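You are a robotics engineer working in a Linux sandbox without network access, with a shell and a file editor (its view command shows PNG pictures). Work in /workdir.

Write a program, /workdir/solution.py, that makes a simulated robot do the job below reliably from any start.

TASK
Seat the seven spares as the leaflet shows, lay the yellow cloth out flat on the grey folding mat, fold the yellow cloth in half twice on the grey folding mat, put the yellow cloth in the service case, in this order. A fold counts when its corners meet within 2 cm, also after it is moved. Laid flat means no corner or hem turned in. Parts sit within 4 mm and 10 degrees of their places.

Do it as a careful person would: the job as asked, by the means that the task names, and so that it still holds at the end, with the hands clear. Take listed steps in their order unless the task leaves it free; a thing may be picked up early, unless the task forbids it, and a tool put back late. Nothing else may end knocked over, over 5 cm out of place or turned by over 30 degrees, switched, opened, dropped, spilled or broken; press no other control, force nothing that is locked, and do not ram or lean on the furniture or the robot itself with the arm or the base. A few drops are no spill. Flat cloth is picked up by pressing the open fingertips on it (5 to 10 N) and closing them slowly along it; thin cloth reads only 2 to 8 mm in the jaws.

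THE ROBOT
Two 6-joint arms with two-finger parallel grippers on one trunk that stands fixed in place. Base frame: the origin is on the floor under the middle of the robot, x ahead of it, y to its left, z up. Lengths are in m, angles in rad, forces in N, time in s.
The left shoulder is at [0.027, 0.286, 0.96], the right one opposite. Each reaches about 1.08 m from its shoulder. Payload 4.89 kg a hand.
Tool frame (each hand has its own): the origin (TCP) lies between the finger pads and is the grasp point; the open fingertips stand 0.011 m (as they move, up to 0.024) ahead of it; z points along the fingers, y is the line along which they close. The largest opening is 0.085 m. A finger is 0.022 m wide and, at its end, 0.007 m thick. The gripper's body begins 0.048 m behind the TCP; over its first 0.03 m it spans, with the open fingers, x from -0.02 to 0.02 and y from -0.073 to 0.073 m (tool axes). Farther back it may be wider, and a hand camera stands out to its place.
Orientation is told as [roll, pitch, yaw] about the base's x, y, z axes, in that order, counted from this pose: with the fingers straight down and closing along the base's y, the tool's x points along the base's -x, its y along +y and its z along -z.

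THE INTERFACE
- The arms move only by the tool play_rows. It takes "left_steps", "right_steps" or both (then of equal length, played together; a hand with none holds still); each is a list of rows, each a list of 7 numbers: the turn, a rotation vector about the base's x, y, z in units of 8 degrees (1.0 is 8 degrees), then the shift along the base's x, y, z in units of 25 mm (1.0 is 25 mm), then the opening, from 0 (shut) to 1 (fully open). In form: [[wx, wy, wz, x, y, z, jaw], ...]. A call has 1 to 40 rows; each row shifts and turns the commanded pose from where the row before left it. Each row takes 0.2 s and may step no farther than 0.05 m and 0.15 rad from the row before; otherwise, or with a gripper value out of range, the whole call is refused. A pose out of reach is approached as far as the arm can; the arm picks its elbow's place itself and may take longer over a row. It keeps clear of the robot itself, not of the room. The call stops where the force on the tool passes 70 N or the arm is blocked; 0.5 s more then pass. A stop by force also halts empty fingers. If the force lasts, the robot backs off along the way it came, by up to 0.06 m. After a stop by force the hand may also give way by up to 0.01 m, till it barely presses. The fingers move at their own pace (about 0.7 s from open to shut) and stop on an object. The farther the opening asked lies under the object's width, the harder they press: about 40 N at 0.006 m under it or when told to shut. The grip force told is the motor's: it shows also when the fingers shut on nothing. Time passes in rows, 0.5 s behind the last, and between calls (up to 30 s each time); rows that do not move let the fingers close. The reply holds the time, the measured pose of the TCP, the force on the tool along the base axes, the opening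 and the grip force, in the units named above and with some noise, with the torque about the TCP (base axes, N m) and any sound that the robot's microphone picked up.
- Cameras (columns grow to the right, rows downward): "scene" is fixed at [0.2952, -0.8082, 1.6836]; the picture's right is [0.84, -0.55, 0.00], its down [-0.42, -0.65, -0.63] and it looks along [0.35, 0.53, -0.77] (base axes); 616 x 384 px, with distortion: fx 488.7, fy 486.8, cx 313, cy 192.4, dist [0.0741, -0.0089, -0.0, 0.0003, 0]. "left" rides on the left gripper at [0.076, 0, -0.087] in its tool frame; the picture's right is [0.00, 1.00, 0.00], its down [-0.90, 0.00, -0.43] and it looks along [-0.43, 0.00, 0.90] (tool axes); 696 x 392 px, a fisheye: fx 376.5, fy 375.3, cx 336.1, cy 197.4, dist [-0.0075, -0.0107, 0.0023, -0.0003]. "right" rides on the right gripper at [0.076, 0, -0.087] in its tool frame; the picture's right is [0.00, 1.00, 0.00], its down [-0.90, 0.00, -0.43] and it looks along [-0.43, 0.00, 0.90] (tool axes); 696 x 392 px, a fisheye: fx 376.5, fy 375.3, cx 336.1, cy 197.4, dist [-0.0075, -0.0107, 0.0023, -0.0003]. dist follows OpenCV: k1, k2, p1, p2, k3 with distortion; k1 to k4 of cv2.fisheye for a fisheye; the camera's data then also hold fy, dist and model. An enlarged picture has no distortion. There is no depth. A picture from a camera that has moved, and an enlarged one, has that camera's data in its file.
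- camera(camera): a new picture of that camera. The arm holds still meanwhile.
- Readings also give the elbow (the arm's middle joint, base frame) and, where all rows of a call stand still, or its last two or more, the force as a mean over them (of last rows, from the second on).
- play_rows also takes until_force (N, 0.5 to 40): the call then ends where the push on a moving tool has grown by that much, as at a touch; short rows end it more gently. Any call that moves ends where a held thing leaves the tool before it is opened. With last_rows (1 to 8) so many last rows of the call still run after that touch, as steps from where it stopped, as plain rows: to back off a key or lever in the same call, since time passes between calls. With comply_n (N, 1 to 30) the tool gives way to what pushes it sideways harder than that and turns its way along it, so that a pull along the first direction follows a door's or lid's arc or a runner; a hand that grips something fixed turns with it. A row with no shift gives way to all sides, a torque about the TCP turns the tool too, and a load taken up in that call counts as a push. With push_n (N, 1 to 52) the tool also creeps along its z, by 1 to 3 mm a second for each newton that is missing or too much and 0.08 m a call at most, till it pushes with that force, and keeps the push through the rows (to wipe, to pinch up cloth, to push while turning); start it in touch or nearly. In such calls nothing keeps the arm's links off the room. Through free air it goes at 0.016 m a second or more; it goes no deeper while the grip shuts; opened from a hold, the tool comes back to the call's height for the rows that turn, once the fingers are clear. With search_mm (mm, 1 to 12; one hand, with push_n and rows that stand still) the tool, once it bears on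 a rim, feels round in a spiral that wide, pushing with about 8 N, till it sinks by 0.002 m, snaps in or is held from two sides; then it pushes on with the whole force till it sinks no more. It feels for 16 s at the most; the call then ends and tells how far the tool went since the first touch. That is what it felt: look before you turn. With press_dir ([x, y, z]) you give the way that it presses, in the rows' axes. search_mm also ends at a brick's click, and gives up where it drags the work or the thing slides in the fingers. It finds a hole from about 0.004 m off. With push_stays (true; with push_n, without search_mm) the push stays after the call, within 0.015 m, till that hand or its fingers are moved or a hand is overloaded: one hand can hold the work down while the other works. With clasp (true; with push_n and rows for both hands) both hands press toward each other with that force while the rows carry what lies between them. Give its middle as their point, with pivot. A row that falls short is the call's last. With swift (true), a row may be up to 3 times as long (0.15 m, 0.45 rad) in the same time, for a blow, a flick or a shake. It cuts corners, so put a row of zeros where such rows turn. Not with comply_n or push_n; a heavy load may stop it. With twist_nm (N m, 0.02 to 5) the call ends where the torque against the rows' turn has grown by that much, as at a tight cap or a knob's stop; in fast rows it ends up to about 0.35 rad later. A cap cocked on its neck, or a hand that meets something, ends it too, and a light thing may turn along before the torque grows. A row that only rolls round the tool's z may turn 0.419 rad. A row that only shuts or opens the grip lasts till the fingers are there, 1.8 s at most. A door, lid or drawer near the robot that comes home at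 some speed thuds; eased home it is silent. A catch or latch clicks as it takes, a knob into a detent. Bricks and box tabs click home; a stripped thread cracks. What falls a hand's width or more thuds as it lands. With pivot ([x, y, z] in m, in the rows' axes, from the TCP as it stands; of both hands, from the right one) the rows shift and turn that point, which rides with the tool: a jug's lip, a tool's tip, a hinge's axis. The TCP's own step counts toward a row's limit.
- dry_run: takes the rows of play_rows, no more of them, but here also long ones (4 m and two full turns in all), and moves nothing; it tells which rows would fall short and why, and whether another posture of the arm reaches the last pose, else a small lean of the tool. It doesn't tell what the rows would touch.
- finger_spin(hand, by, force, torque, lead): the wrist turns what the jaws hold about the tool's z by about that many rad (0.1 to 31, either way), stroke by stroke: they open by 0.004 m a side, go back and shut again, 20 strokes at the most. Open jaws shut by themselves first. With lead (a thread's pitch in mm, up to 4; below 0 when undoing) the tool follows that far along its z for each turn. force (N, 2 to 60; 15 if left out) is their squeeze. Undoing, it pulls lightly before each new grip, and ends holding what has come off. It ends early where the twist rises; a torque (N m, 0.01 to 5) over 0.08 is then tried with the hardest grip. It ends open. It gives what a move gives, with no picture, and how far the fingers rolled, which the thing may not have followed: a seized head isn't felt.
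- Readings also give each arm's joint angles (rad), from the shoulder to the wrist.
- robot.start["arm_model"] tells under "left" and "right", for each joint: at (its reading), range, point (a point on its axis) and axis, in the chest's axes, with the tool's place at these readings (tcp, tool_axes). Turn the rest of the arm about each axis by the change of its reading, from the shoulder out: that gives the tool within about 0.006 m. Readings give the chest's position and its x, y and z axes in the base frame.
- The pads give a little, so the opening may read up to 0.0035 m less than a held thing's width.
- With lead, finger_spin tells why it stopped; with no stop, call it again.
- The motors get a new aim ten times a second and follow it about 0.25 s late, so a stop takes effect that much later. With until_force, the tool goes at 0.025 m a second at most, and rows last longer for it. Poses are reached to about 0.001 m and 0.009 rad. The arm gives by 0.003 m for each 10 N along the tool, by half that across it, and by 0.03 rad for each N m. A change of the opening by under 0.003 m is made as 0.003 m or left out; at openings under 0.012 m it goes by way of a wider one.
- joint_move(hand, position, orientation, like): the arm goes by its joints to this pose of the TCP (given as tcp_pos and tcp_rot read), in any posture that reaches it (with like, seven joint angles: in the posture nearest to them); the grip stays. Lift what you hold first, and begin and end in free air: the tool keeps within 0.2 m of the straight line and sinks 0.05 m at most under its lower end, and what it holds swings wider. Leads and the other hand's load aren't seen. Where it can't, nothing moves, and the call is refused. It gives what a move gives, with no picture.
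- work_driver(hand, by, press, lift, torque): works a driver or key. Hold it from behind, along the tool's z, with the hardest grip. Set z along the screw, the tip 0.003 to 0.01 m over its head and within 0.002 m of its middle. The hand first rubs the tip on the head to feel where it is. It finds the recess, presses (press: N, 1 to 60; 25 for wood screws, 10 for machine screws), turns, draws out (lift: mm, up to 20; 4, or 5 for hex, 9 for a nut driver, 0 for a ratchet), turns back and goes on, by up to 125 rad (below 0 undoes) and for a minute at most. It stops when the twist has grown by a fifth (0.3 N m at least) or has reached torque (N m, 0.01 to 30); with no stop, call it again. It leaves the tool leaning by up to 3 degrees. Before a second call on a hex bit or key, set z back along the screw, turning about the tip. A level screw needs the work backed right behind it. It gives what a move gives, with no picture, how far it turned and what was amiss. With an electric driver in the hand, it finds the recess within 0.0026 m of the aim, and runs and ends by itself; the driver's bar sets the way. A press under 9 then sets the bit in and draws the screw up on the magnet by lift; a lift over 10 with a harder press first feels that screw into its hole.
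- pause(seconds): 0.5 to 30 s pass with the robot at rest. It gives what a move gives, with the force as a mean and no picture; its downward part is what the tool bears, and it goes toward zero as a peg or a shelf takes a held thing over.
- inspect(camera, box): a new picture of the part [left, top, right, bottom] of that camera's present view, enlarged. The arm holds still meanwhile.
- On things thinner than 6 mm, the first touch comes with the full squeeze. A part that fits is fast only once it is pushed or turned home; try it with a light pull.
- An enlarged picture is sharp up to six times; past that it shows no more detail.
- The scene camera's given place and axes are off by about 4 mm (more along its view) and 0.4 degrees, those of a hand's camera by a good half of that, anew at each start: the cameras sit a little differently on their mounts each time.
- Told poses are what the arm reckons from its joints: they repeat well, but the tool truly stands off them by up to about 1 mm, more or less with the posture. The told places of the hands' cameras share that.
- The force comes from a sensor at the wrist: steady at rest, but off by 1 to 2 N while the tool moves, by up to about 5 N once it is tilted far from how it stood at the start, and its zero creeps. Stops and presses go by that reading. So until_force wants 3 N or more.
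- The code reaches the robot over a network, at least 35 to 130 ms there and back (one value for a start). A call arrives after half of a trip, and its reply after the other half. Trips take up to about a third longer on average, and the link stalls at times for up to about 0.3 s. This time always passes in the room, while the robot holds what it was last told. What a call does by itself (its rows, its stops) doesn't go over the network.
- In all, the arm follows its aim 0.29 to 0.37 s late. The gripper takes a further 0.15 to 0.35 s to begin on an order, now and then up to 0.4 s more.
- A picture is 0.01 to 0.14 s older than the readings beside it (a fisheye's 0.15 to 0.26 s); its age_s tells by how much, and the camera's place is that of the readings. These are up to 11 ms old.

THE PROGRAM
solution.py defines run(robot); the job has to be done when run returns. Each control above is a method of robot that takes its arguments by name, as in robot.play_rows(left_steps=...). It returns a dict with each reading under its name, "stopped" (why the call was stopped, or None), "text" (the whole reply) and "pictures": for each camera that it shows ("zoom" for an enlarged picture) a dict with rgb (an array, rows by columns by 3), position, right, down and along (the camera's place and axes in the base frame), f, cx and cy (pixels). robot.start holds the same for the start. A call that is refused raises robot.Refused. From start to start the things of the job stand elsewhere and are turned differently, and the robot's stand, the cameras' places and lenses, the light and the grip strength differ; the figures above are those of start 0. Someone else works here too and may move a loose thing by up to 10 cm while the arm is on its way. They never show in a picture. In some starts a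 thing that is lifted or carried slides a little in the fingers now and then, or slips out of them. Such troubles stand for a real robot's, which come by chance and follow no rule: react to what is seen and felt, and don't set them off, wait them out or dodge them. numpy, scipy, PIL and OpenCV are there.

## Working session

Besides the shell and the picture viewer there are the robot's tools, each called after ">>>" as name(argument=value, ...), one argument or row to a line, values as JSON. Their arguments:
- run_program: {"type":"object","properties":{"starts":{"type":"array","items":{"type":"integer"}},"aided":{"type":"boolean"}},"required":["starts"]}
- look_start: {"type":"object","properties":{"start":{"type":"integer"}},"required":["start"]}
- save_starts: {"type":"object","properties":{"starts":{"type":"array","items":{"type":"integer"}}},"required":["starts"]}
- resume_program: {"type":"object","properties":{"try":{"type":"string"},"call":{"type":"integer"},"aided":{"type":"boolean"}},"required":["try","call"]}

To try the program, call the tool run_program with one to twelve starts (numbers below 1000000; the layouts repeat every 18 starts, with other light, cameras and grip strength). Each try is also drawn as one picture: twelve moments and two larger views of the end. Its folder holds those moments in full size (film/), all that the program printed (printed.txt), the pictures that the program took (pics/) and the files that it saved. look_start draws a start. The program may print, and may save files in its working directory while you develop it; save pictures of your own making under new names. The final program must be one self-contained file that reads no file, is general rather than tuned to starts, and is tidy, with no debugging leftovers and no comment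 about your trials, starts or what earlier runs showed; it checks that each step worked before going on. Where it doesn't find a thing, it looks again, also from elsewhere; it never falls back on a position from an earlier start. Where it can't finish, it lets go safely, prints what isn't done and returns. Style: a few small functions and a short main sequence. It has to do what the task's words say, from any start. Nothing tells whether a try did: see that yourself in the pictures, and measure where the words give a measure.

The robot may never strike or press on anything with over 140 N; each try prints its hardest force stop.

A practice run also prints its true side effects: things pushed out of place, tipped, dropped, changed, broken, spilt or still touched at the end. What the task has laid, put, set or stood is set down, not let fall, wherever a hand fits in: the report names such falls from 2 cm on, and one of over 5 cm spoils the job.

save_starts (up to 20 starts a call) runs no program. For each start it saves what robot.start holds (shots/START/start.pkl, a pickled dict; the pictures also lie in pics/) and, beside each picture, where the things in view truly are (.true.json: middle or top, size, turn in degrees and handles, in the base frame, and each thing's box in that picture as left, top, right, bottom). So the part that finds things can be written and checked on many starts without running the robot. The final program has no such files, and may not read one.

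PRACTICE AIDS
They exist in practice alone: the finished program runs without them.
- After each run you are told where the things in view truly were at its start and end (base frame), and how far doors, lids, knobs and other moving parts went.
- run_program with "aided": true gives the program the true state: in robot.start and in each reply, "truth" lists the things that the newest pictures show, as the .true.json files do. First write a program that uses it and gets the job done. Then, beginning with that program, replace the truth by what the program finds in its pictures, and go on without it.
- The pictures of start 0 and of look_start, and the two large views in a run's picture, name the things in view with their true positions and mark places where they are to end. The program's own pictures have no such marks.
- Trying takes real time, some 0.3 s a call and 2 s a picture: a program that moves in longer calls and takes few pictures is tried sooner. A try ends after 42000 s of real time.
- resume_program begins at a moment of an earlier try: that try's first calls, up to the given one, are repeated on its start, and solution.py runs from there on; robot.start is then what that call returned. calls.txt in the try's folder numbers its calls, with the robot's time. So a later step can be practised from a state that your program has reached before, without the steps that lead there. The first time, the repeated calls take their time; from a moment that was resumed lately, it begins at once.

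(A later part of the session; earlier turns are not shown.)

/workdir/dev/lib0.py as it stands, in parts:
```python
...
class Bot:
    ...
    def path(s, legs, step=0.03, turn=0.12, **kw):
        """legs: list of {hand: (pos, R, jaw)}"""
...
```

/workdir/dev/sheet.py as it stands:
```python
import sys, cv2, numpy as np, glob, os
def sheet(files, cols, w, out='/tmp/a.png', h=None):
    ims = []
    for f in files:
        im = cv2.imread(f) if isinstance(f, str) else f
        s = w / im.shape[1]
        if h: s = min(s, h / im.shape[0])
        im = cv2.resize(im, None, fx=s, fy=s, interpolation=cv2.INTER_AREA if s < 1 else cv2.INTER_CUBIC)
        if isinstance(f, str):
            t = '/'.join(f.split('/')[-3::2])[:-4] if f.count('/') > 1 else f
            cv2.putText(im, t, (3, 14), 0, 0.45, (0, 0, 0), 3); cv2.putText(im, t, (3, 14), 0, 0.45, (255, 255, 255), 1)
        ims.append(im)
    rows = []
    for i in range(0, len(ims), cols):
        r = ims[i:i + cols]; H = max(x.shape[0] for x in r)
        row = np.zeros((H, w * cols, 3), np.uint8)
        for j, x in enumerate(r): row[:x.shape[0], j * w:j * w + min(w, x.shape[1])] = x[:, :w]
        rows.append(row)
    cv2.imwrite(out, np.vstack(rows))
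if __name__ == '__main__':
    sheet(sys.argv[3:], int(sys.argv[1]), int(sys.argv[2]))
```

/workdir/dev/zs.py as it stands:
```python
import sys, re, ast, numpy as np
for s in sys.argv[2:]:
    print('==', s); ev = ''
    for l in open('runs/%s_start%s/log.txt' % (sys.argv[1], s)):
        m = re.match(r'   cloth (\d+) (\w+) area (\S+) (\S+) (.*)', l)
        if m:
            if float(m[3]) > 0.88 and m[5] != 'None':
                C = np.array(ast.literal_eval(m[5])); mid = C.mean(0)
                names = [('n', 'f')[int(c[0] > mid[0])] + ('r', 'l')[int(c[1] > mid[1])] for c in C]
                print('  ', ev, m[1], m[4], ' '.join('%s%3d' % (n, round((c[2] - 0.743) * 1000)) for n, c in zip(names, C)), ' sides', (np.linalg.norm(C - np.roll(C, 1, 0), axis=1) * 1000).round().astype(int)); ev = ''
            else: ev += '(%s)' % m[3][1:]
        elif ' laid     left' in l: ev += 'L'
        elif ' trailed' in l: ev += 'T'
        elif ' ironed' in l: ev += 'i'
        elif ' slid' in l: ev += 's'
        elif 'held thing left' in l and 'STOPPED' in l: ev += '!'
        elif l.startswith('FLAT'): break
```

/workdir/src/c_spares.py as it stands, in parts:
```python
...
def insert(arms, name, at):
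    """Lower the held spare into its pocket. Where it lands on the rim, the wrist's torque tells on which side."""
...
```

>>> run_program(
  starts=[0,2,3,5,13,17],
  aided=true,
)

```text
start 0: the program ran to its end; ended at 974 s after 495 calls; force stops 0; side effects: none; picture: runs/044_start0/film.png
truly, at the start (base frame, m): oil bottle middle [0.934, -0.503, 0.782], turned -118.0 degrees; grease pot middle [0.675, -0.454, 0.762], turned -106.0 degrees; filter cartridge middle [0.686, -0.575, 0.764], turned 101.0 degrees; spare relay middle [0.744, -0.593, 0.762], turned -172.0 degrees; shock absorber middle [0.751, -0.52, 0.77], turned -180.0 degrees; suction cup middle [0.637, -0.559, 0.761], turned 163.0 degrees; suction cup middle [0.776, -0.453, 0.761], turned 144.0 degrees; yellow cloth middle [0.683, 0.315, 0.757], its own corners [[0.713, 0.378, 0.741], [0.668, 0.319, 0.741], [0.639, 0.185, 0.741], [0.685, 0.328, 0.776]], 21% lying open; grey folding mat top [0.688, -0.007, 0.742], turned -90.0 degrees; case top [0.611, -0.3, 0.744], turned -90.0 degrees
truly, at the end (base frame, m): oil bottle middle [0.934, -0.503, 0.782], turned -118.0 degrees; grease pot middle [0.675, -0.454, 0.762], turned -106.0 degrees; filter cartridge middle [0.686, -0.575, 0.764], turned 101.0 degrees; spare relay middle [0.744, -0.593, 0.762], turned -172.0 degrees; shock absorber middle [0.751, -0.52, 0.77], turned -180.0 degrees; suction cup middle [0.637, -0.559, 0.761], turned 163.0 degrees; suction cup middle [0.776, -0.453, 0.761], turned 144.0 degrees; yellow cloth middle [0.603, -0.298, 0.751], its own corners [[0.544, -0.228, 0.77], [0.558, -0.246, 0.772], [0.546, -0.231, 0.756], [0.57, -0.255, 0.751]], 25% lying open; grey folding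 mat top [0.688, -0.007, 0.742], turned -90.0 degrees; case top [0.611, -0.3, 0.744], turned -90.0 degrees; service case middle [0.67, -0.3, 0.752], turned -90.0 degrees; yellow plug middle [0.662, 0.664, 0.747], turned -90.0 degrees

start 2: the program ran to its end; ended at 560 s after 284 calls; force stops 0; side effects: none; picture: runs/044_start2/film.png
truly, at the start (base frame, m): oil bottle middle [0.721, -0.407, 0.782], turned 119.0 degrees; grease pot middle [0.813, -0.306, 0.762], turned 61.0 degrees; filter cartridge middle [0.666, -0.454, 0.764], turned -89.0 degrees; spare relay middle [0.462, -0.425, 0.762], turned 104.0 degrees; shock absorber middle [0.487, -0.337, 0.77], turned 34.0 degrees; suction cup middle [0.615, -0.368, 0.761], turned 58.0 degrees; suction cup middle [0.552, -0.362, 0.761], turned -19.0 degrees; yellow cloth middle [0.602, 0.429, 0.756], its own corners [[0.614, 0.514, 0.741], [0.58, 0.437, 0.741], [0.576, 0.295, 0.743], [0.517, 0.454, 0.744]], 29% lying open; grey folding mat top [0.638, 0.143, 0.742], turned -90.0 degrees; case top [0.561, -0.15, 0.744], turned -90.0 degrees; service case middle [0.62, -0.15, 0.752], turned -90.0 degrees
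truly, at the end (base frame, m): oil bottle middle [0.721, -0.407, 0.782], turned 119.0 degrees; grease pot middle [0.813, -0.306, 0.762], turned 61.0 degrees; filter cartridge middle [0.666, -0.454, 0.764], turned -89.0 degrees; spare relay middle [0.462, -0.425, 0.762], turned 104.0 degrees; shock absorber middle [0.487, -0.337, 0.77], turned 34.0 degrees; suction cup middle [0.615, -0.368, 0.761], turned 58.0 degrees; suction cup middle [0.552, -0.362, 0.761], turned -19.0 degrees; yellow cloth middle [0.556, -0.148, 0.751], its own corners [[0.503, -0.068, 0.745], [0.503, -0.071, 0.747], [0.505, -0.073, 0.758], [0.504, -0.09, 0.765]], 25% lying open; grey folding mat top [0.638, 0.143, 0.742], turned -90.0 degrees; case top [0.561, -0.152, 0.744], turned -90.0 degrees; service case middle [0.62, -0.151, 0.752], turned -90.0 degrees; yellow plug middle [0.612, 0.814, 0.747], turned -90.0 degrees

start 3: the program ran to its end; ended at 859 s after 412 calls; force stops 0; side effects: none; picture: runs/044_start3/film.png
truly, at the start (base frame, m): oil bottle middle [0.897, -0.367, 0.782], turned -72.0 degrees; grease pot middle [0.801, -0.446, 0.762], turned -34.0 degrees; filter cartridge middle [0.823, -0.366, 0.764], turned 146.0 degrees; spare relay middle [0.675, -0.389, 0.762], turned -39.0 degrees; shock absorber middle [0.879, -0.519, 0.77], turned 53.0 degrees; suction cup middle [0.674, -0.519, 0.761], turned -158.0 degrees; suction cup middle [0.975, -0.364, 0.761], turned 104.0 degrees; yellow cloth middle [0.827, 0.386, 0.758], its own corners [[0.811, 0.461, 0.741], [0.803, 0.382, 0.743], [0.812, 0.254, 0.743], [0.818, 0.41, 0.8]], 20% lying open; grey folding mat top [0.788, 0.093, 0.742], turned -90.0 degrees; case top [0.711, -0.2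, 0.744], turned -90.0 degrees; service case middle [0.77, -0.2, 0.752], turned -90.0 degrees
truly, at the end (base frame, m): oil bottle middle [0.897, -0.367, 0.782], turned -72.0 degrees; grease pot middle [0.801, -0.446, 0.762], turned -34.0 degrees; filter cartridge middle [0.823, -0.366, 0.764], turned 146.0 degrees; spare relay middle [0.675, -0.389, 0.762], turned -39.0 degrees; shock absorber middle [0.879, -0.519, 0.77], turned 53.0 degrees; suction cup middle [0.674, -0.519, 0.761], turned -158.0 degrees; suction cup middle [0.975, -0.364, 0.761], turned 104.0 degrees; yellow cloth middle [0.706, -0.193, 0.75], its own corners [[0.629, -0.163, 0.753], [0.655, -0.119, 0.747], [0.638, -0.122, 0.745], [0.659, -0.14, 0.767]], 27% lying open; grey folding mat top [0.788, 0.093, 0.742], turned -90.0 degrees; case top [0.711, -0.2, 0.744], turned -90.0 degrees; service case middle [0.77, -0.2, 0.752], turned -90.0 degrees; yellow plug middle [0.762, 0.764, 0.747], turned -90.0 degrees

start 5: the program ran to its end; ended at 1367 s after 690 calls; force stops 0; side effects: none; picture: runs/044_start5/film.png
truly, at the start (base frame, m): oil bottle middle [0.745, -0.353, 0.782], turned -79.0 degrees; grease pot middle [0.556, -0.467, 0.762], turned -44.0 degrees; filter cartridge middle [0.623, -0.359, 0.764], turned -164.0 degrees; spare relay middle [0.72, -0.419, 0.762], turned -159.0 degrees; shock absorber middle [0.656, -0.448, 0.77], turned -2.0 degrees; suction cup middle [0.812, -0.382, 0.761], turned -62.0 degrees; suction cup middle [0.687, -0.347, 0.761], turned 118.0 degrees; yellow cloth middle [0.692, 0.316, 0.759], its own corners [[0.726, 0.387, 0.741], [0.675, 0.313, 0.742], [0.617, 0.207, 0.743], [0.639, 0.377, 0.745]], 27% lying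 open; grey folding mat top [0.688, 0.093, 0.742], turned -90.0 degrees; case top [0.611, -0.2, 0.744], turned -90.0 degrees; service case middle [0.67, -0.2, 0.752], turned -90.0 degrees; leaflet middle [0.985, -0.148, 0.873], turned -90.0 degrees
truly, at the end (base frame, m): oil bottle middle [0.745, -0.353, 0.782], turned -79.0 degrees; grease pot middle [0.556, -0.467, 0.762], turned -44.0 degrees; filter cartridge middle [0.623, -0.359, 0.764], turned -164.0 degrees; spare relay middle [0.72, -0.419, 0.762], turned -159.0 degrees; shock absorber middle [0.656, -0.448, 0.77], turned -2.0 degrees; suction cup middle [0.812, -0.382, 0.761], turned -62.0 degrees; suction cup middle [0.687, -0.347, 0.761], turned 118.0 degrees; yellow cloth middle [0.668, 0.083, 0.744], its own corners [[0.796, 0.228, 0.75], [0.798, -0.034, 0.758], [0.54, -0.065, 0.747], [0.531, 0.197, 0.752]], 98% lying open; grey folding mat top [0.688, 0.093, 0.742], turned -90.0 degrees; case top [0.611, -0.2, 0.744], turned -90.0 degrees; service case middle [0.67, -0.2, 0.752], turned -90.0 degrees; leaflet middle [0.985, -0.148, 0.873], turned -90.0 degrees
not done: the cloth could not be laid flat

start 13: the program ran to its end; ended at 1442 s after 709 calls; force stops 1, the hardest at 75 N; side effects: none; picture: runs/044_start13/film.png
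truly, at the start (base frame, m): oil bottle middle [0.629, -0.302, 0.782], turned 110.0 degrees; grease pot middle [0.757, -0.445, 0.762], turned -88.0 degrees; filter cartridge middle [0.938, -0.156, 0.764], turned -130.0 degrees; spare relay middle [0.847, -0.306, 0.762], turned -53.0 degrees; shock absorber middle [0.693, -0.402, 0.77], turned -120.0 degrees; suction cup middle [0.921, -0.241, 0.761], turned -131.0 degrees; suction cup middle [0.77, -0.298, 0.761], turned 11.0 degrees; yellow cloth middle [0.667, 0.476, 0.757], its own corners [[0.698, 0.539, 0.741], [0.663, 0.471, 0.741], [0.618, 0.352, 0.748], [0.591, 0.523, 0.741]], 27% lying open; grey folding mat top [0.738, 0.193, 0.742], turned -90.0 degrees; case top [0.661, -0.1, 0.744], turned -90.0 degrees; service case middle [0.72, -0.1, 0.752], turned -90.0 degrees
truly, at the end (base frame, m): oil bottle middle [0.629, -0.302, 0.782], turned 110.0 degrees; grease pot middle [0.757, -0.445, 0.762], turned -88.0 degrees; filter cartridge middle [0.938, -0.156, 0.764], turned -130.0 degrees; spare relay middle [0.847, -0.306, 0.762], turned -53.0 degrees; shock absorber middle [0.693, -0.402, 0.77], turned -120.0 degrees; suction cup middle [0.921, -0.241, 0.761], turned -131.0 degrees; suction cup middle [0.77, -0.298, 0.761], turned 11.0 degrees; yellow cloth middle [0.654, -0.067, 0.753], its own corners [[0.587, -0.006, 0.782], [0.608, -0.008, 0.778], [0.603, -0.024, 0.762], [0.592, -0.013, 0.759]], 25% lying open; grey folding mat top [0.738, 0.193, 0.742], turned -90.0 degrees; case top [0.661, -0.1, 0.744], turned -90.0 degrees; service case middle [0.72, -0.1, 0.752], turned -90.0 degrees; yellow plug middle [0.712, 0.864, 0.747], turned -90.0 degrees

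start 17: the program ran to its end; ended at 725 s after 349 calls; force stops 0; side effects: none; picture: runs/044_start17/film.png
truly, at the start (base frame, m): oil bottle middle [0.477, -0.294, 0.782], turned -4.0 degrees; grease pot middle [0.381, -0.353, 0.762], turned -58.0 degrees; filter cartridge middle [0.485, -0.496, 0.764], turned 82.0 degrees; spare relay middle [0.562, -0.474, 0.762], turned 3.0 degrees; shock absorber middle [0.65, -0.379, 0.77], turned -166.0 degrees; suction cup middle [0.568, -0.39, 0.761], turned 111.0 degrees; suction cup middle [0.623, -0.282, 0.761], turned -71.0 degrees; yellow cloth middle [0.442, 0.478, 0.756], its own corners [[0.406, 0.552, 0.741], [0.406, 0.464, 0.743], [0.455, 0.348, 0.741], [0.505, 0.466, 0.747]], 23% lying open; grey folding mat top [0.488, 0.143, 0.742], turned -90.0 degrees; case top [0.411, -0.15, 0.744], turned -90.0 degrees; service case middle [0.47, -0.15, 0.752], turned -90.0 degrees; leaflet middle [0.81, -0.159, 0.873], turned -91.0 degrees
truly, at the end (base frame, m): oil bottle middle [0.477, -0.294, 0.782], turned -4.0 degrees; grease pot middle [0.381, -0.353, 0.762], turned -58.0 degrees; filter cartridge middle [0.485, -0.496, 0.764], turned 82.0 degrees; spare relay middle [0.562, -0.474, 0.762], turned 3.0 degrees; shock absorber middle [0.65, -0.379, 0.77], turned -166.0 degrees; suction cup middle [0.568, -0.39, 0.761], turned 111.0 degrees; suction cup middle [0.623, -0.282, 0.761], turned -71.0 degrees; yellow cloth middle [0.51, 0.168, 0.745], its own corners [[0.382, 0.274, 0.743], [0.358, 0.057, 0.743], [0.627, 0.023, 0.752], [0.654, 0.233, 0.747]], 86% lying open; grey folding mat top [0.488, 0.143, 0.742], turned -90.0 degrees; case top [0.411, -0.15, 0.744], turned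 -90.0 degrees; service case middle [0.47, -0.15, 0.752], turned -90.0 degrees
not done: the cloth could not be laid flat
```

```bash
cd /workdir; python3 dev/zs.py 044 0 2 3 5 13 17 | cut -c1-170; for s in 0 2 3 5 13 17; do echo == $s; grep -E 'FLAT|FOLD|STOW|GAPS|SHORT|STOPPED' runs/044_start$s/log.txt | cut -c1-150 | tail -12; done
```

```text
== 0
   (.21)T(.18)(.25)T(.37)Lii(.46)T(.16)(.22)(.22)T(.24)(.30)T(.14)(.24)T(.27)(.32)T(.25)(.31)T(.27)(.38)T(.41)Lii(.45)T(.25)(.29)T(.36)(.38)T(.33)Lii(.75)Lii 402 0.94 nr 
   Lii! 431 0.97 fr  5 nr  0 nl 17 fl  3  sides [270 269 269 255]
   i 438 0.98 fr  5 nr  0 nl 14 fl  3  sides [270 269 271 263]
== 2
   (.29)T(.24)(.30)T(.35)Lii(.68)Lii 142 0.95 nl  2 fl  5 fr  6 nr  0  sides [261 276 270 273]
   ii 155 0.95 nl  2 fl  5 fr  6 nr  0  sides [261 276 270 273]
   Lii 184 0.97 fl  0 nl  0 nr  0 fr 12  sides [258 274 274 273]
   i 191 0.97 fl  0 nl  0 nr  0 fr 12  sides [258 274 274 273]
   Lii 220 0.98 nl  1 fl  6 fr  9 nr  0  sides [268 275 273 275]
   i 227 0.97 nl  1 fl  6 fr  9 nr  0  sides [268 275 272 275]
== 3
   (.18)T(.26)(.33)T(.25)(.31)T(.20)(.25)T(.30)(.36)T(.37)(.40)T(.23)(.26)T(.34)Lii(.39)T(.45)Lii(.74)Lii 288 0.98 nr  0 nl  3 fl  9 fr 16  sides [262 268 270 262]
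   Lii 317 0.98 fr  9 fl  1 nl  0 nr  0  sides [267 267 274 271]
   i 326 0.98 fr  6 fl  1 nl  0 nr  0  sides [269 268 274 271]
   Lii 355 0.98 nr  0 nl  2 fl 12 fr 17  sides [268 275 272 261]
== 5
   (.27)T(.29)(.33)T(.26)(.30)T(.32)(.33)T(.29)(.31)T(.23)(.25)T(.26)(.29)T(.35)Lii(.50)T(.25)Lii(.28)T(.29)(.36)T(.31)(.40)T(.21)(.25)T(.36)(.42)T(.24)(.33)T(.35)(.46)T(
   ii 619 0.96 fl  7 fr  0 nr  4 nl 10  sides [271 257 247 264]
   Lii 648 0.96 nl  1 nr 15 fr  9 fl 16  sides [242 263 258 228]
   iii 665 0.98 nl  1 nr 14 fr  5 fl  0  sides [267 267 265 259]
== 13
   (.27)T(.24)(.29)T(.41)(.45)T(.36)(.41)T(.35)(.38)T(.30)(.35)T(.23)(.27)T(.30)(.33)T(.30)Lii(.30)T(.19)(.22)T(.31)Lii(.30)T(.25)Lii(.33)T(.21)(.26)T(.20)(.23)T(.24)(.28
   iii 482 0.97 fl  9 nl 11 nr  0 fr  0  sides [263 266 272 263]
   Lii 511 0.97 nl  0 fl  0 fr  9 nr 10  sides [268 269 252 262]
   ii 522 0.98 nl  0 fl  0 fr  9 nr 10  sides [268 263 254 262]
   Lii 551 0.95 fl 10 nl 10 nr  0 fr 11  sides [232 266 261 231]
   iii 568 0.95 fl  9 nl 10 nr  0 fr 12  sides [241 266 261 238]
   Lii 597 0.98 nl  0 fl  0 fr 10 nr 10  sides [265 270 262 257]
   ii 610 0.98 nl  0 fl  0 fr 10 nr 11  sides [272 270 262 267]
   Lii 639 0.97 fl 10 nl  8 nr  0 fr  0  sides [272 267 268 269]
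   i 646 0.98 fl 10 nl  8 nr  0 fr  0  sides [272 267 268 269]
== 17
   (.21)T(.23)(.31)T(.40)Lii(.38)T(.37)Lii(.67)Lii(.87)Lii 210 0.88 nl  0 nr  0 fr 10 fl  6  sides [277 219 273 220]
   Lii 239 0.89 fl 23 fr  9 nr  0 nl  7  sides [268 219 272 226]
== 0
  STOPPED 427 stopped in row 3 (left hand): the held thing left the tool; the commanded pose is now the measured one
  SHORT 427 left [  0.7734   0.0823   0.8142 -90.0117  -0.       0.1146   0.048 ] [0.7728 0.0833 0.8057] [-90.0117  -0.1146  -0.1719] ["left joints al
FLAT 438 852.7
   GAPS [13, 33, 274, 248, 274, 248] z [ 5.  0. 11. 27.] 0.48
FOLD1 461 True
   GAPS [19, 33, 25, 37, 14, 25] z [25. 27. 11.  8.] 0.25
FOLD2 479 True
   GAPS [23, 34, 25, 42, 14, 26] z [27. 29. 13.  8.] 0.25
STOW True 495 974.3
== 2
FLAT 227 440.9
   GAPS [8, 7, 264, 270, 267, 267] z [0. 5. 6. 0.] 0.49
FOLD1 250 True
   GAPS [5, 11, 13, 24, 15, 22] z [ 0.  2. 15. 22.] 0.25
FOLD2 268 True
   GAPS [4, 18, 11, 30, 14, 26] z [ 2.  4. 15. 22.] 0.25
STOW True 284 560.3
== 3
FLAT 355 731.7
   GAPS [272, 238, 25, 28, 260, 249] z [0. 4. 0. 4.] 0.5
FOLD1 378 True
   GAPS [47, 35, 21, 32, 38, 28] z [14.  2.  0. 22.] 0.27
FOLD2 396 True
   GAPS [51, 35, 17, 40, 43, 29] z [10.  4.  2. 24.] 0.27
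STOW True 412 858.7
== 5
  STOPPED 690 stopped in row 3 (left hand): the held thing left the tool; the commanded pose is now the measured one
== 13
  SHORT 123 right [  0.7199   0.2944   0.8194 -95.7322 -26.      -1.5      0.04  ] [0.6322 0.2448 1.0963] [-17.9336   2.4064   8.0787] ['right hand ou
  SHORT 276 right [  0.5704   0.1227   0.81   -90.      -0.       0.       0.    ] [0.5572 0.1175 0.8089] [-87.3188  -0.1146   0.8021] ["left joints a
  STOPPED 277 stopped in row 8 (left hand): the force on the tool passed its limit at 75 N (the readings are from after the stop) (hand on the other a
  SHORT 277 left [  0.8209   0.2643   0.7785 -90.       0.       0.       0.    ] [0.7848 0.2699 0.8382] [-90.1263   6.589    5.3285] ["left joints al
  SHORT 277 right [  0.8209   0.1172   0.7797 -90.     -13.       0.       0.    ] [0.7604 0.131  0.8464] [-86.402    2.4637   4.0107] ["left joints a
FLAT 646 1315.1
   GAPS [17, 17, 270, 257, 266, 261] z [ 0.  6.  0. 13.] 0.47
FOLD1 669 True
   GAPS [17, 23, 21, 20, 33, 23] z [ 0.  6. 23. 17.] 0.25
FOLD2 687 True
   GAPS [21, 16, 23, 25, 31, 25] z [39. 35. 19. 16.] 0.25
STOW True 709 1442.1
== 17
  SHORT 324 left [   0.6164    0.2434    0.8182 -171.0014   -0.        1.5       0.04  ] [0.5748 0.2215 0.9594] [-133.4992   -0.        1.0886] ['righ
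  SHORT 324 right [  0.4339   0.2749   0.8182 -11.7259   0.      -1.5      0.04  ] [0.4302 0.1582 0.9293] [-8.8236 -0.     -1.3178] ['right hand out o
  SHORT 329 left [   0.6174    0.2434    0.8182 -171.0177   -0.        1.5       0.04  ] [0.5762 0.2219 0.9589] [-134.0148    0.2865    0.8021] ['righ
  SHORT 329 right [  0.4338   0.2752   0.8182 -11.9599   0.      -1.5      0.04  ] [0.431  0.158  0.9296] [-8.7663 -0.     -1.4897] ['right hand out o
  SHORT 334 left [   0.6173    0.2436    0.8182 -171.2858   -0.        1.5       0.04  ] [0.5765 0.2215 0.9591] [-133.6711    0.2292    1.3178] ['righ
  SHORT 334 right [  0.4339   0.2752   0.8182 -11.706    0.      -1.5      0.04  ] [0.4304 0.157  0.9294] [-8.9954  0.1146 -1.1459] ['right hand out o
  SHORT 339 left [   0.6166    0.2434    0.8182 -171.036    -0.        1.5       0.04  ] [0.574  0.2211 0.9591] [-133.7856   -0.        0.974 ] ['righ
  SHORT 339 right [  0.4341   0.2751   0.8182 -11.78     0.      -1.5      0.04  ] [0.4304 0.1557 0.9295] [-8.5944  0.1146 -1.6616] ['right hand out o
  SHORT 344 left [   0.6171    0.2435    0.8182 -171.0299   -0.        1.5       0.04  ] [0.5764 0.2218 0.9592] [-134.0148   -0.        1.2032] ['righ
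  SHORT 344 right [  0.4345   0.2749   0.8182 -11.8949   0.      -1.5      0.04  ] [0.4323 0.1568 0.93  ] [-8.8808 -0.1146 -1.3751] ['right hand out o
  SHORT 349 left [   0.6169    0.2435    0.8182 -171.2991   -0.        1.5       0.04  ] [0.5766 0.2213 0.959 ] [-134.0148    0.1146    1.0886] ['righ
  SHORT 349 right [  0.4344   0.2748   0.8182 -11.6169   0.      -1.5      0.04  ] [0.4322 0.1571 0.9294] [-8.7663  0.2865 -1.2032] ['right hand out o
```

```bash
cd /workdir; cat > dev/tops.py <<'E'
import sys, glob, cv2, numpy as np
sys.path.insert(0,'dev'); from sheet import sheet
run, size = sys.argv[1], int(sys.argv[2]); ims=[]
for a in sys.argv[3:]:
    s, *r = a.split(':'); lo, hi = (int(r[0]), int(r[1])) if r else (0, 9999)
    for x in sorted(glob.glob('runs/%s_start%s/sv_*_left.jpg'%(run,s))+glob.glob('runs/%s_start%s/sv_*_right.jpg'%(run,s))):
        n=int(x.split('sv_')[1][:3])
        if lo<=n<=hi:
            im=cv2.resize(cv2.imread(x),(size,size),interpolation=cv2.INTER_AREA); cv2.putText(im,'%s:%d'%(s,n),(3,18),0,0.6,(255,255,255),2); ims.append(im)
sheet(ims,1800//size,size)
E
python3 dev/tops.py 044 225 2 5
```

```text
(no output)
```

View /tmp/a.png

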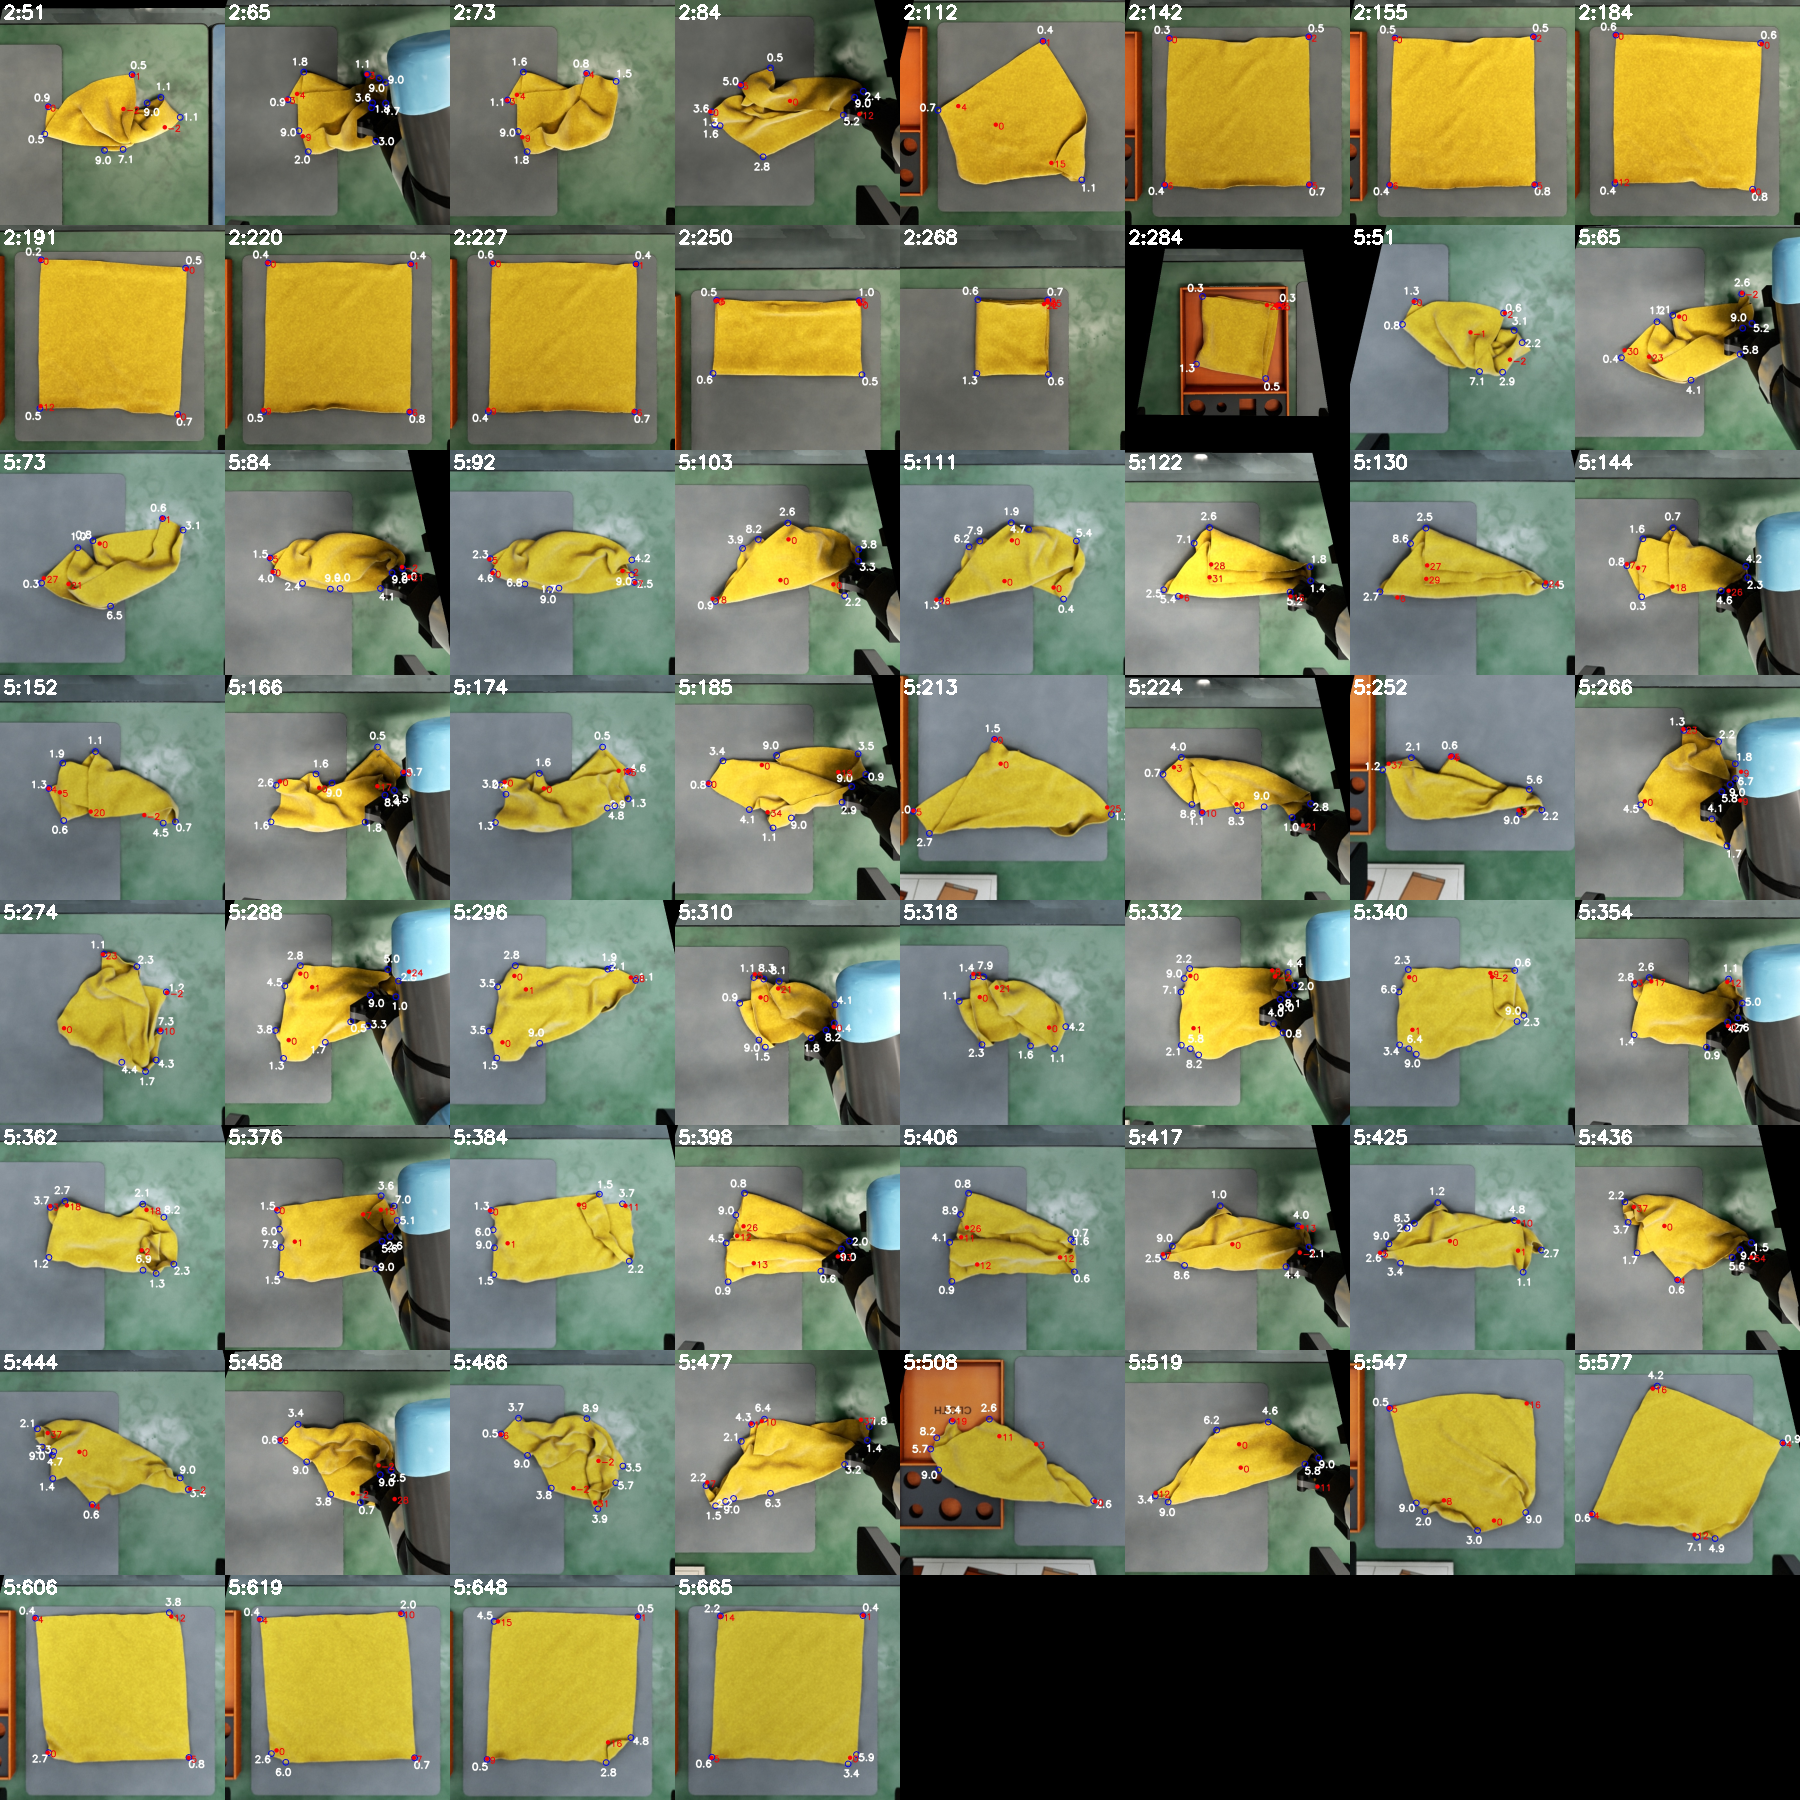

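```bash
cd /workdir; ls runs/044_start2/sv_*.jpg | tail -24 | tr '\n' ' '; python3 dev/sheet.py 5 360 $(ls runs/044_start2/sv_*.jpg | tail -15); grep -A40 'cloth 191' runs/044_start2/log.txt | grep -E 'snap|cloth|laid|over' | cut -c1-170;  grep -A60 'cloth 227' runs/044_start2/log.txt | grep -E 'snap|cloth|laid|over|flaws' | cut -c1-170
```

```text
runs/044_start2/sv_127_laidl.jpg runs/044_start2/sv_129_laidr.jpg runs/044_start2/sv_132_offl.jpg runs/044_start2/sv_134_offr.jpg runs/044_start2/sv_142_left.jpg runs/044_start2/sv_155_left.jpg runs/044_start2/sv_169_laidl.jpg runs/044_start2/sv_171_laidr.jpg runs/044_start2/sv_174_offl.jpg runs/044_start2/sv_176_offr.jpg runs/044_start2/sv_184_left.jpg runs/044_start2/sv_191_left.jpg runs/044_start2/sv_205_laidl.jpg runs/044_start2/sv_207_laidr.jpg runs/044_start2/sv_210_offl.jpg runs/044_start2/sv_212_offr.jpg runs/044_start2/sv_220_left.jpg runs/044_start2/sv_227_left.jpg runs/044_start2/sv_240_offl.jpg runs/044_start2/sv_242_offr.jpg runs/044_start2/sv_250_left.jpg runs/044_start2/sv_261_offl.jpg runs/044_start2/sv_268_left.jpg runs/044_start2/sv_284_right.jpg    cloth 191 left area 0.99 0.97 [[0.766, 0.272, 0.743], [0.492, 0.288, 0.743], [0.475, 0.015, 0.743], [0.748, 0.015, 0.755]]
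203  394s( 816) laid     left  p=[0.7256 0.2301 0.7782] a=[-90.  -0.  -0.] w=0.0024 F=[0.6 0.2 1. ] g=38
203  394s( 816) laid     right p=[0.7247 0.0559 0.7788] a=[90.  0. -0.] w=0.0024 F=[-0.1 -0.5 -0.8] g=38
   snap 205 laidl 0.9 [[0.477, 0.282, 0.744], [0.703, 0.263, 0.755], [0.703, 0.017, 0.754], [0.474, 0.014, 0.743]]
   snap 207 laidr 0.9 [[0.477, 0.282, 0.744], [0.703, 0.263, 0.755], [0.703, 0.017, 0.754], [0.474, 0.014, 0.743]]
   snap 210 offl 0.95 [[0.477, 0.282, 0.744], [0.75, 0.277, 0.754], [0.743, 0.009, 0.76], [0.474, 0.014, 0.743]]
   snap 212 offr 0.95 [[0.477, 0.282, 0.744], [0.75, 0.277, 0.754], [0.743, 0.009, 0.76], [0.474, 0.014, 0.743]]
   cloth 220 left area 1.01 0.98 [[0.477, 0.282, 0.744], [0.752, 0.279, 0.749], [0.749, 0.006, 0.752], [0.474, 0.014, 0.743]]
   cloth 227 left area 1.01 0.97 [[0.477, 0.282, 0.744], [0.752, 0.278, 0.749], [0.749, 0.006, 0.752], [0.474, 0.014, 0.743]]
237  460s( 942) over     left  p=[0.4951 0.2284 0.7799] a=[-91.  -0.  45.] w=0.0024 F=[ 0.7 -2.2  2. ] g=37
237  460s( 942) over     right p=[0.4934 0.0656 0.7798] a=[ 89.  -0. -45.] w=0.0020 F=[1.4 1.9 1.6] g=38
   snap 240 offl 0.49 [[0.485, 0.283, 0.743], [0.481, 0.278, 0.748], [0.478, 0.018, 0.75], [0.479, 0.013, 0.743]]
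   snap 242 offr 0.49 [[0.485, 0.283, 0.743], [0.481, 0.278, 0.748], [0.478, 0.018, 0.75], [0.479, 0.013, 0.743]]
   cloth 250 left area 0.51 0.49 [[0.485, 0.283, 0.743], [0.479, 0.28, 0.748], [0.478, 0.016, 0.749], [0.479, 0.013, 0.743]]
   cloth 227 left area 1.01 0.97 [[0.477, 0.282, 0.744], [0.752, 0.278, 0.749], [0.749, 0.006, 0.752], [0.474, 0.014, 0.743]]
   flaws [] sides [0.2782 0.2734 0.2749 0.2715] diag [0.387 0.39 ]
237  460s( 942) over     left  p=[0.4951 0.2284 0.7799] a=[-91.  -0.  45.] w=0.0024 F=[ 0.7 -2.2  2. ] g=37
237  460s( 942) over     right p=[0.4934 0.0656 0.7798] a=[ 89.  -0. -45.] w=0.0020 F=[1.4 1.9 1.6] g=38
   snap 240 offl 0.49 [[0.485, 0.283, 0.743], [0.481, 0.278, 0.748], [0.478, 0.018, 0.75], [0.479, 0.013, 0.743]]
   snap 242 offr 0.49 [[0.485, 0.283, 0.743], [0.481, 0.278, 0.748], [0.478, 0.018, 0.75], [0.479, 0.013, 0.743]]
   cloth 250 left area 0.51 0.49 [[0.485, 0.283, 0.743], [0.479, 0.28, 0.748], [0.478, 0.016, 0.749], [0.479, 0.013, 0.743]]
   flaws [([0.479, 0.134], 179, 22), ([0.48, 0.184], 179, 20)] sides [0.138  0.276  0.1387 0.2719] diag [0.306 0.307]
258  508s(1055) over     left  p=[0.5502 0.2649 0.7831] a=[ -1.  -0. -45.] w=0.0044 F=[ 3.5 -1.2  1.4] g=38
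   snap 261 offl 0.25 [[0.485, 0.283, 0.743], [0.481, 0.282, 0.745], [0.484, 0.282, 0.759], [0.487, 0.27, 0.769]]
   cloth 268 left area 0.25 0.25 [[0.485, 0.283, 0.743], [0.481, 0.282, 0.745], [0.484, 0.282, 0.758], [0.488, 0.275, 0.765]]
   flaws [([0.48, 0.218], -179, 16), ([0.619, 0.283], 45, 21)] sides [0.1388 0.1354 0.139  0.136 ] diag [0.191 0.197]
   cloth 284 right area 0.25 0.25 [[0.503, -0.068, 0.745], [0.503, -0.071, 0.747], [0.505, -0.073, 0.758], [0.504, -0.09, 0.765]]
   flaws [([0.503, -0.066], 126, 28), ([0.577, -0.078], 80, 20), ([0.559, -0.212], -92, 15), ([0.643, -0.09], 35, 18)] sides [0.1363 0.126  0.1435 0.1454] diag [0.198 0.1
```

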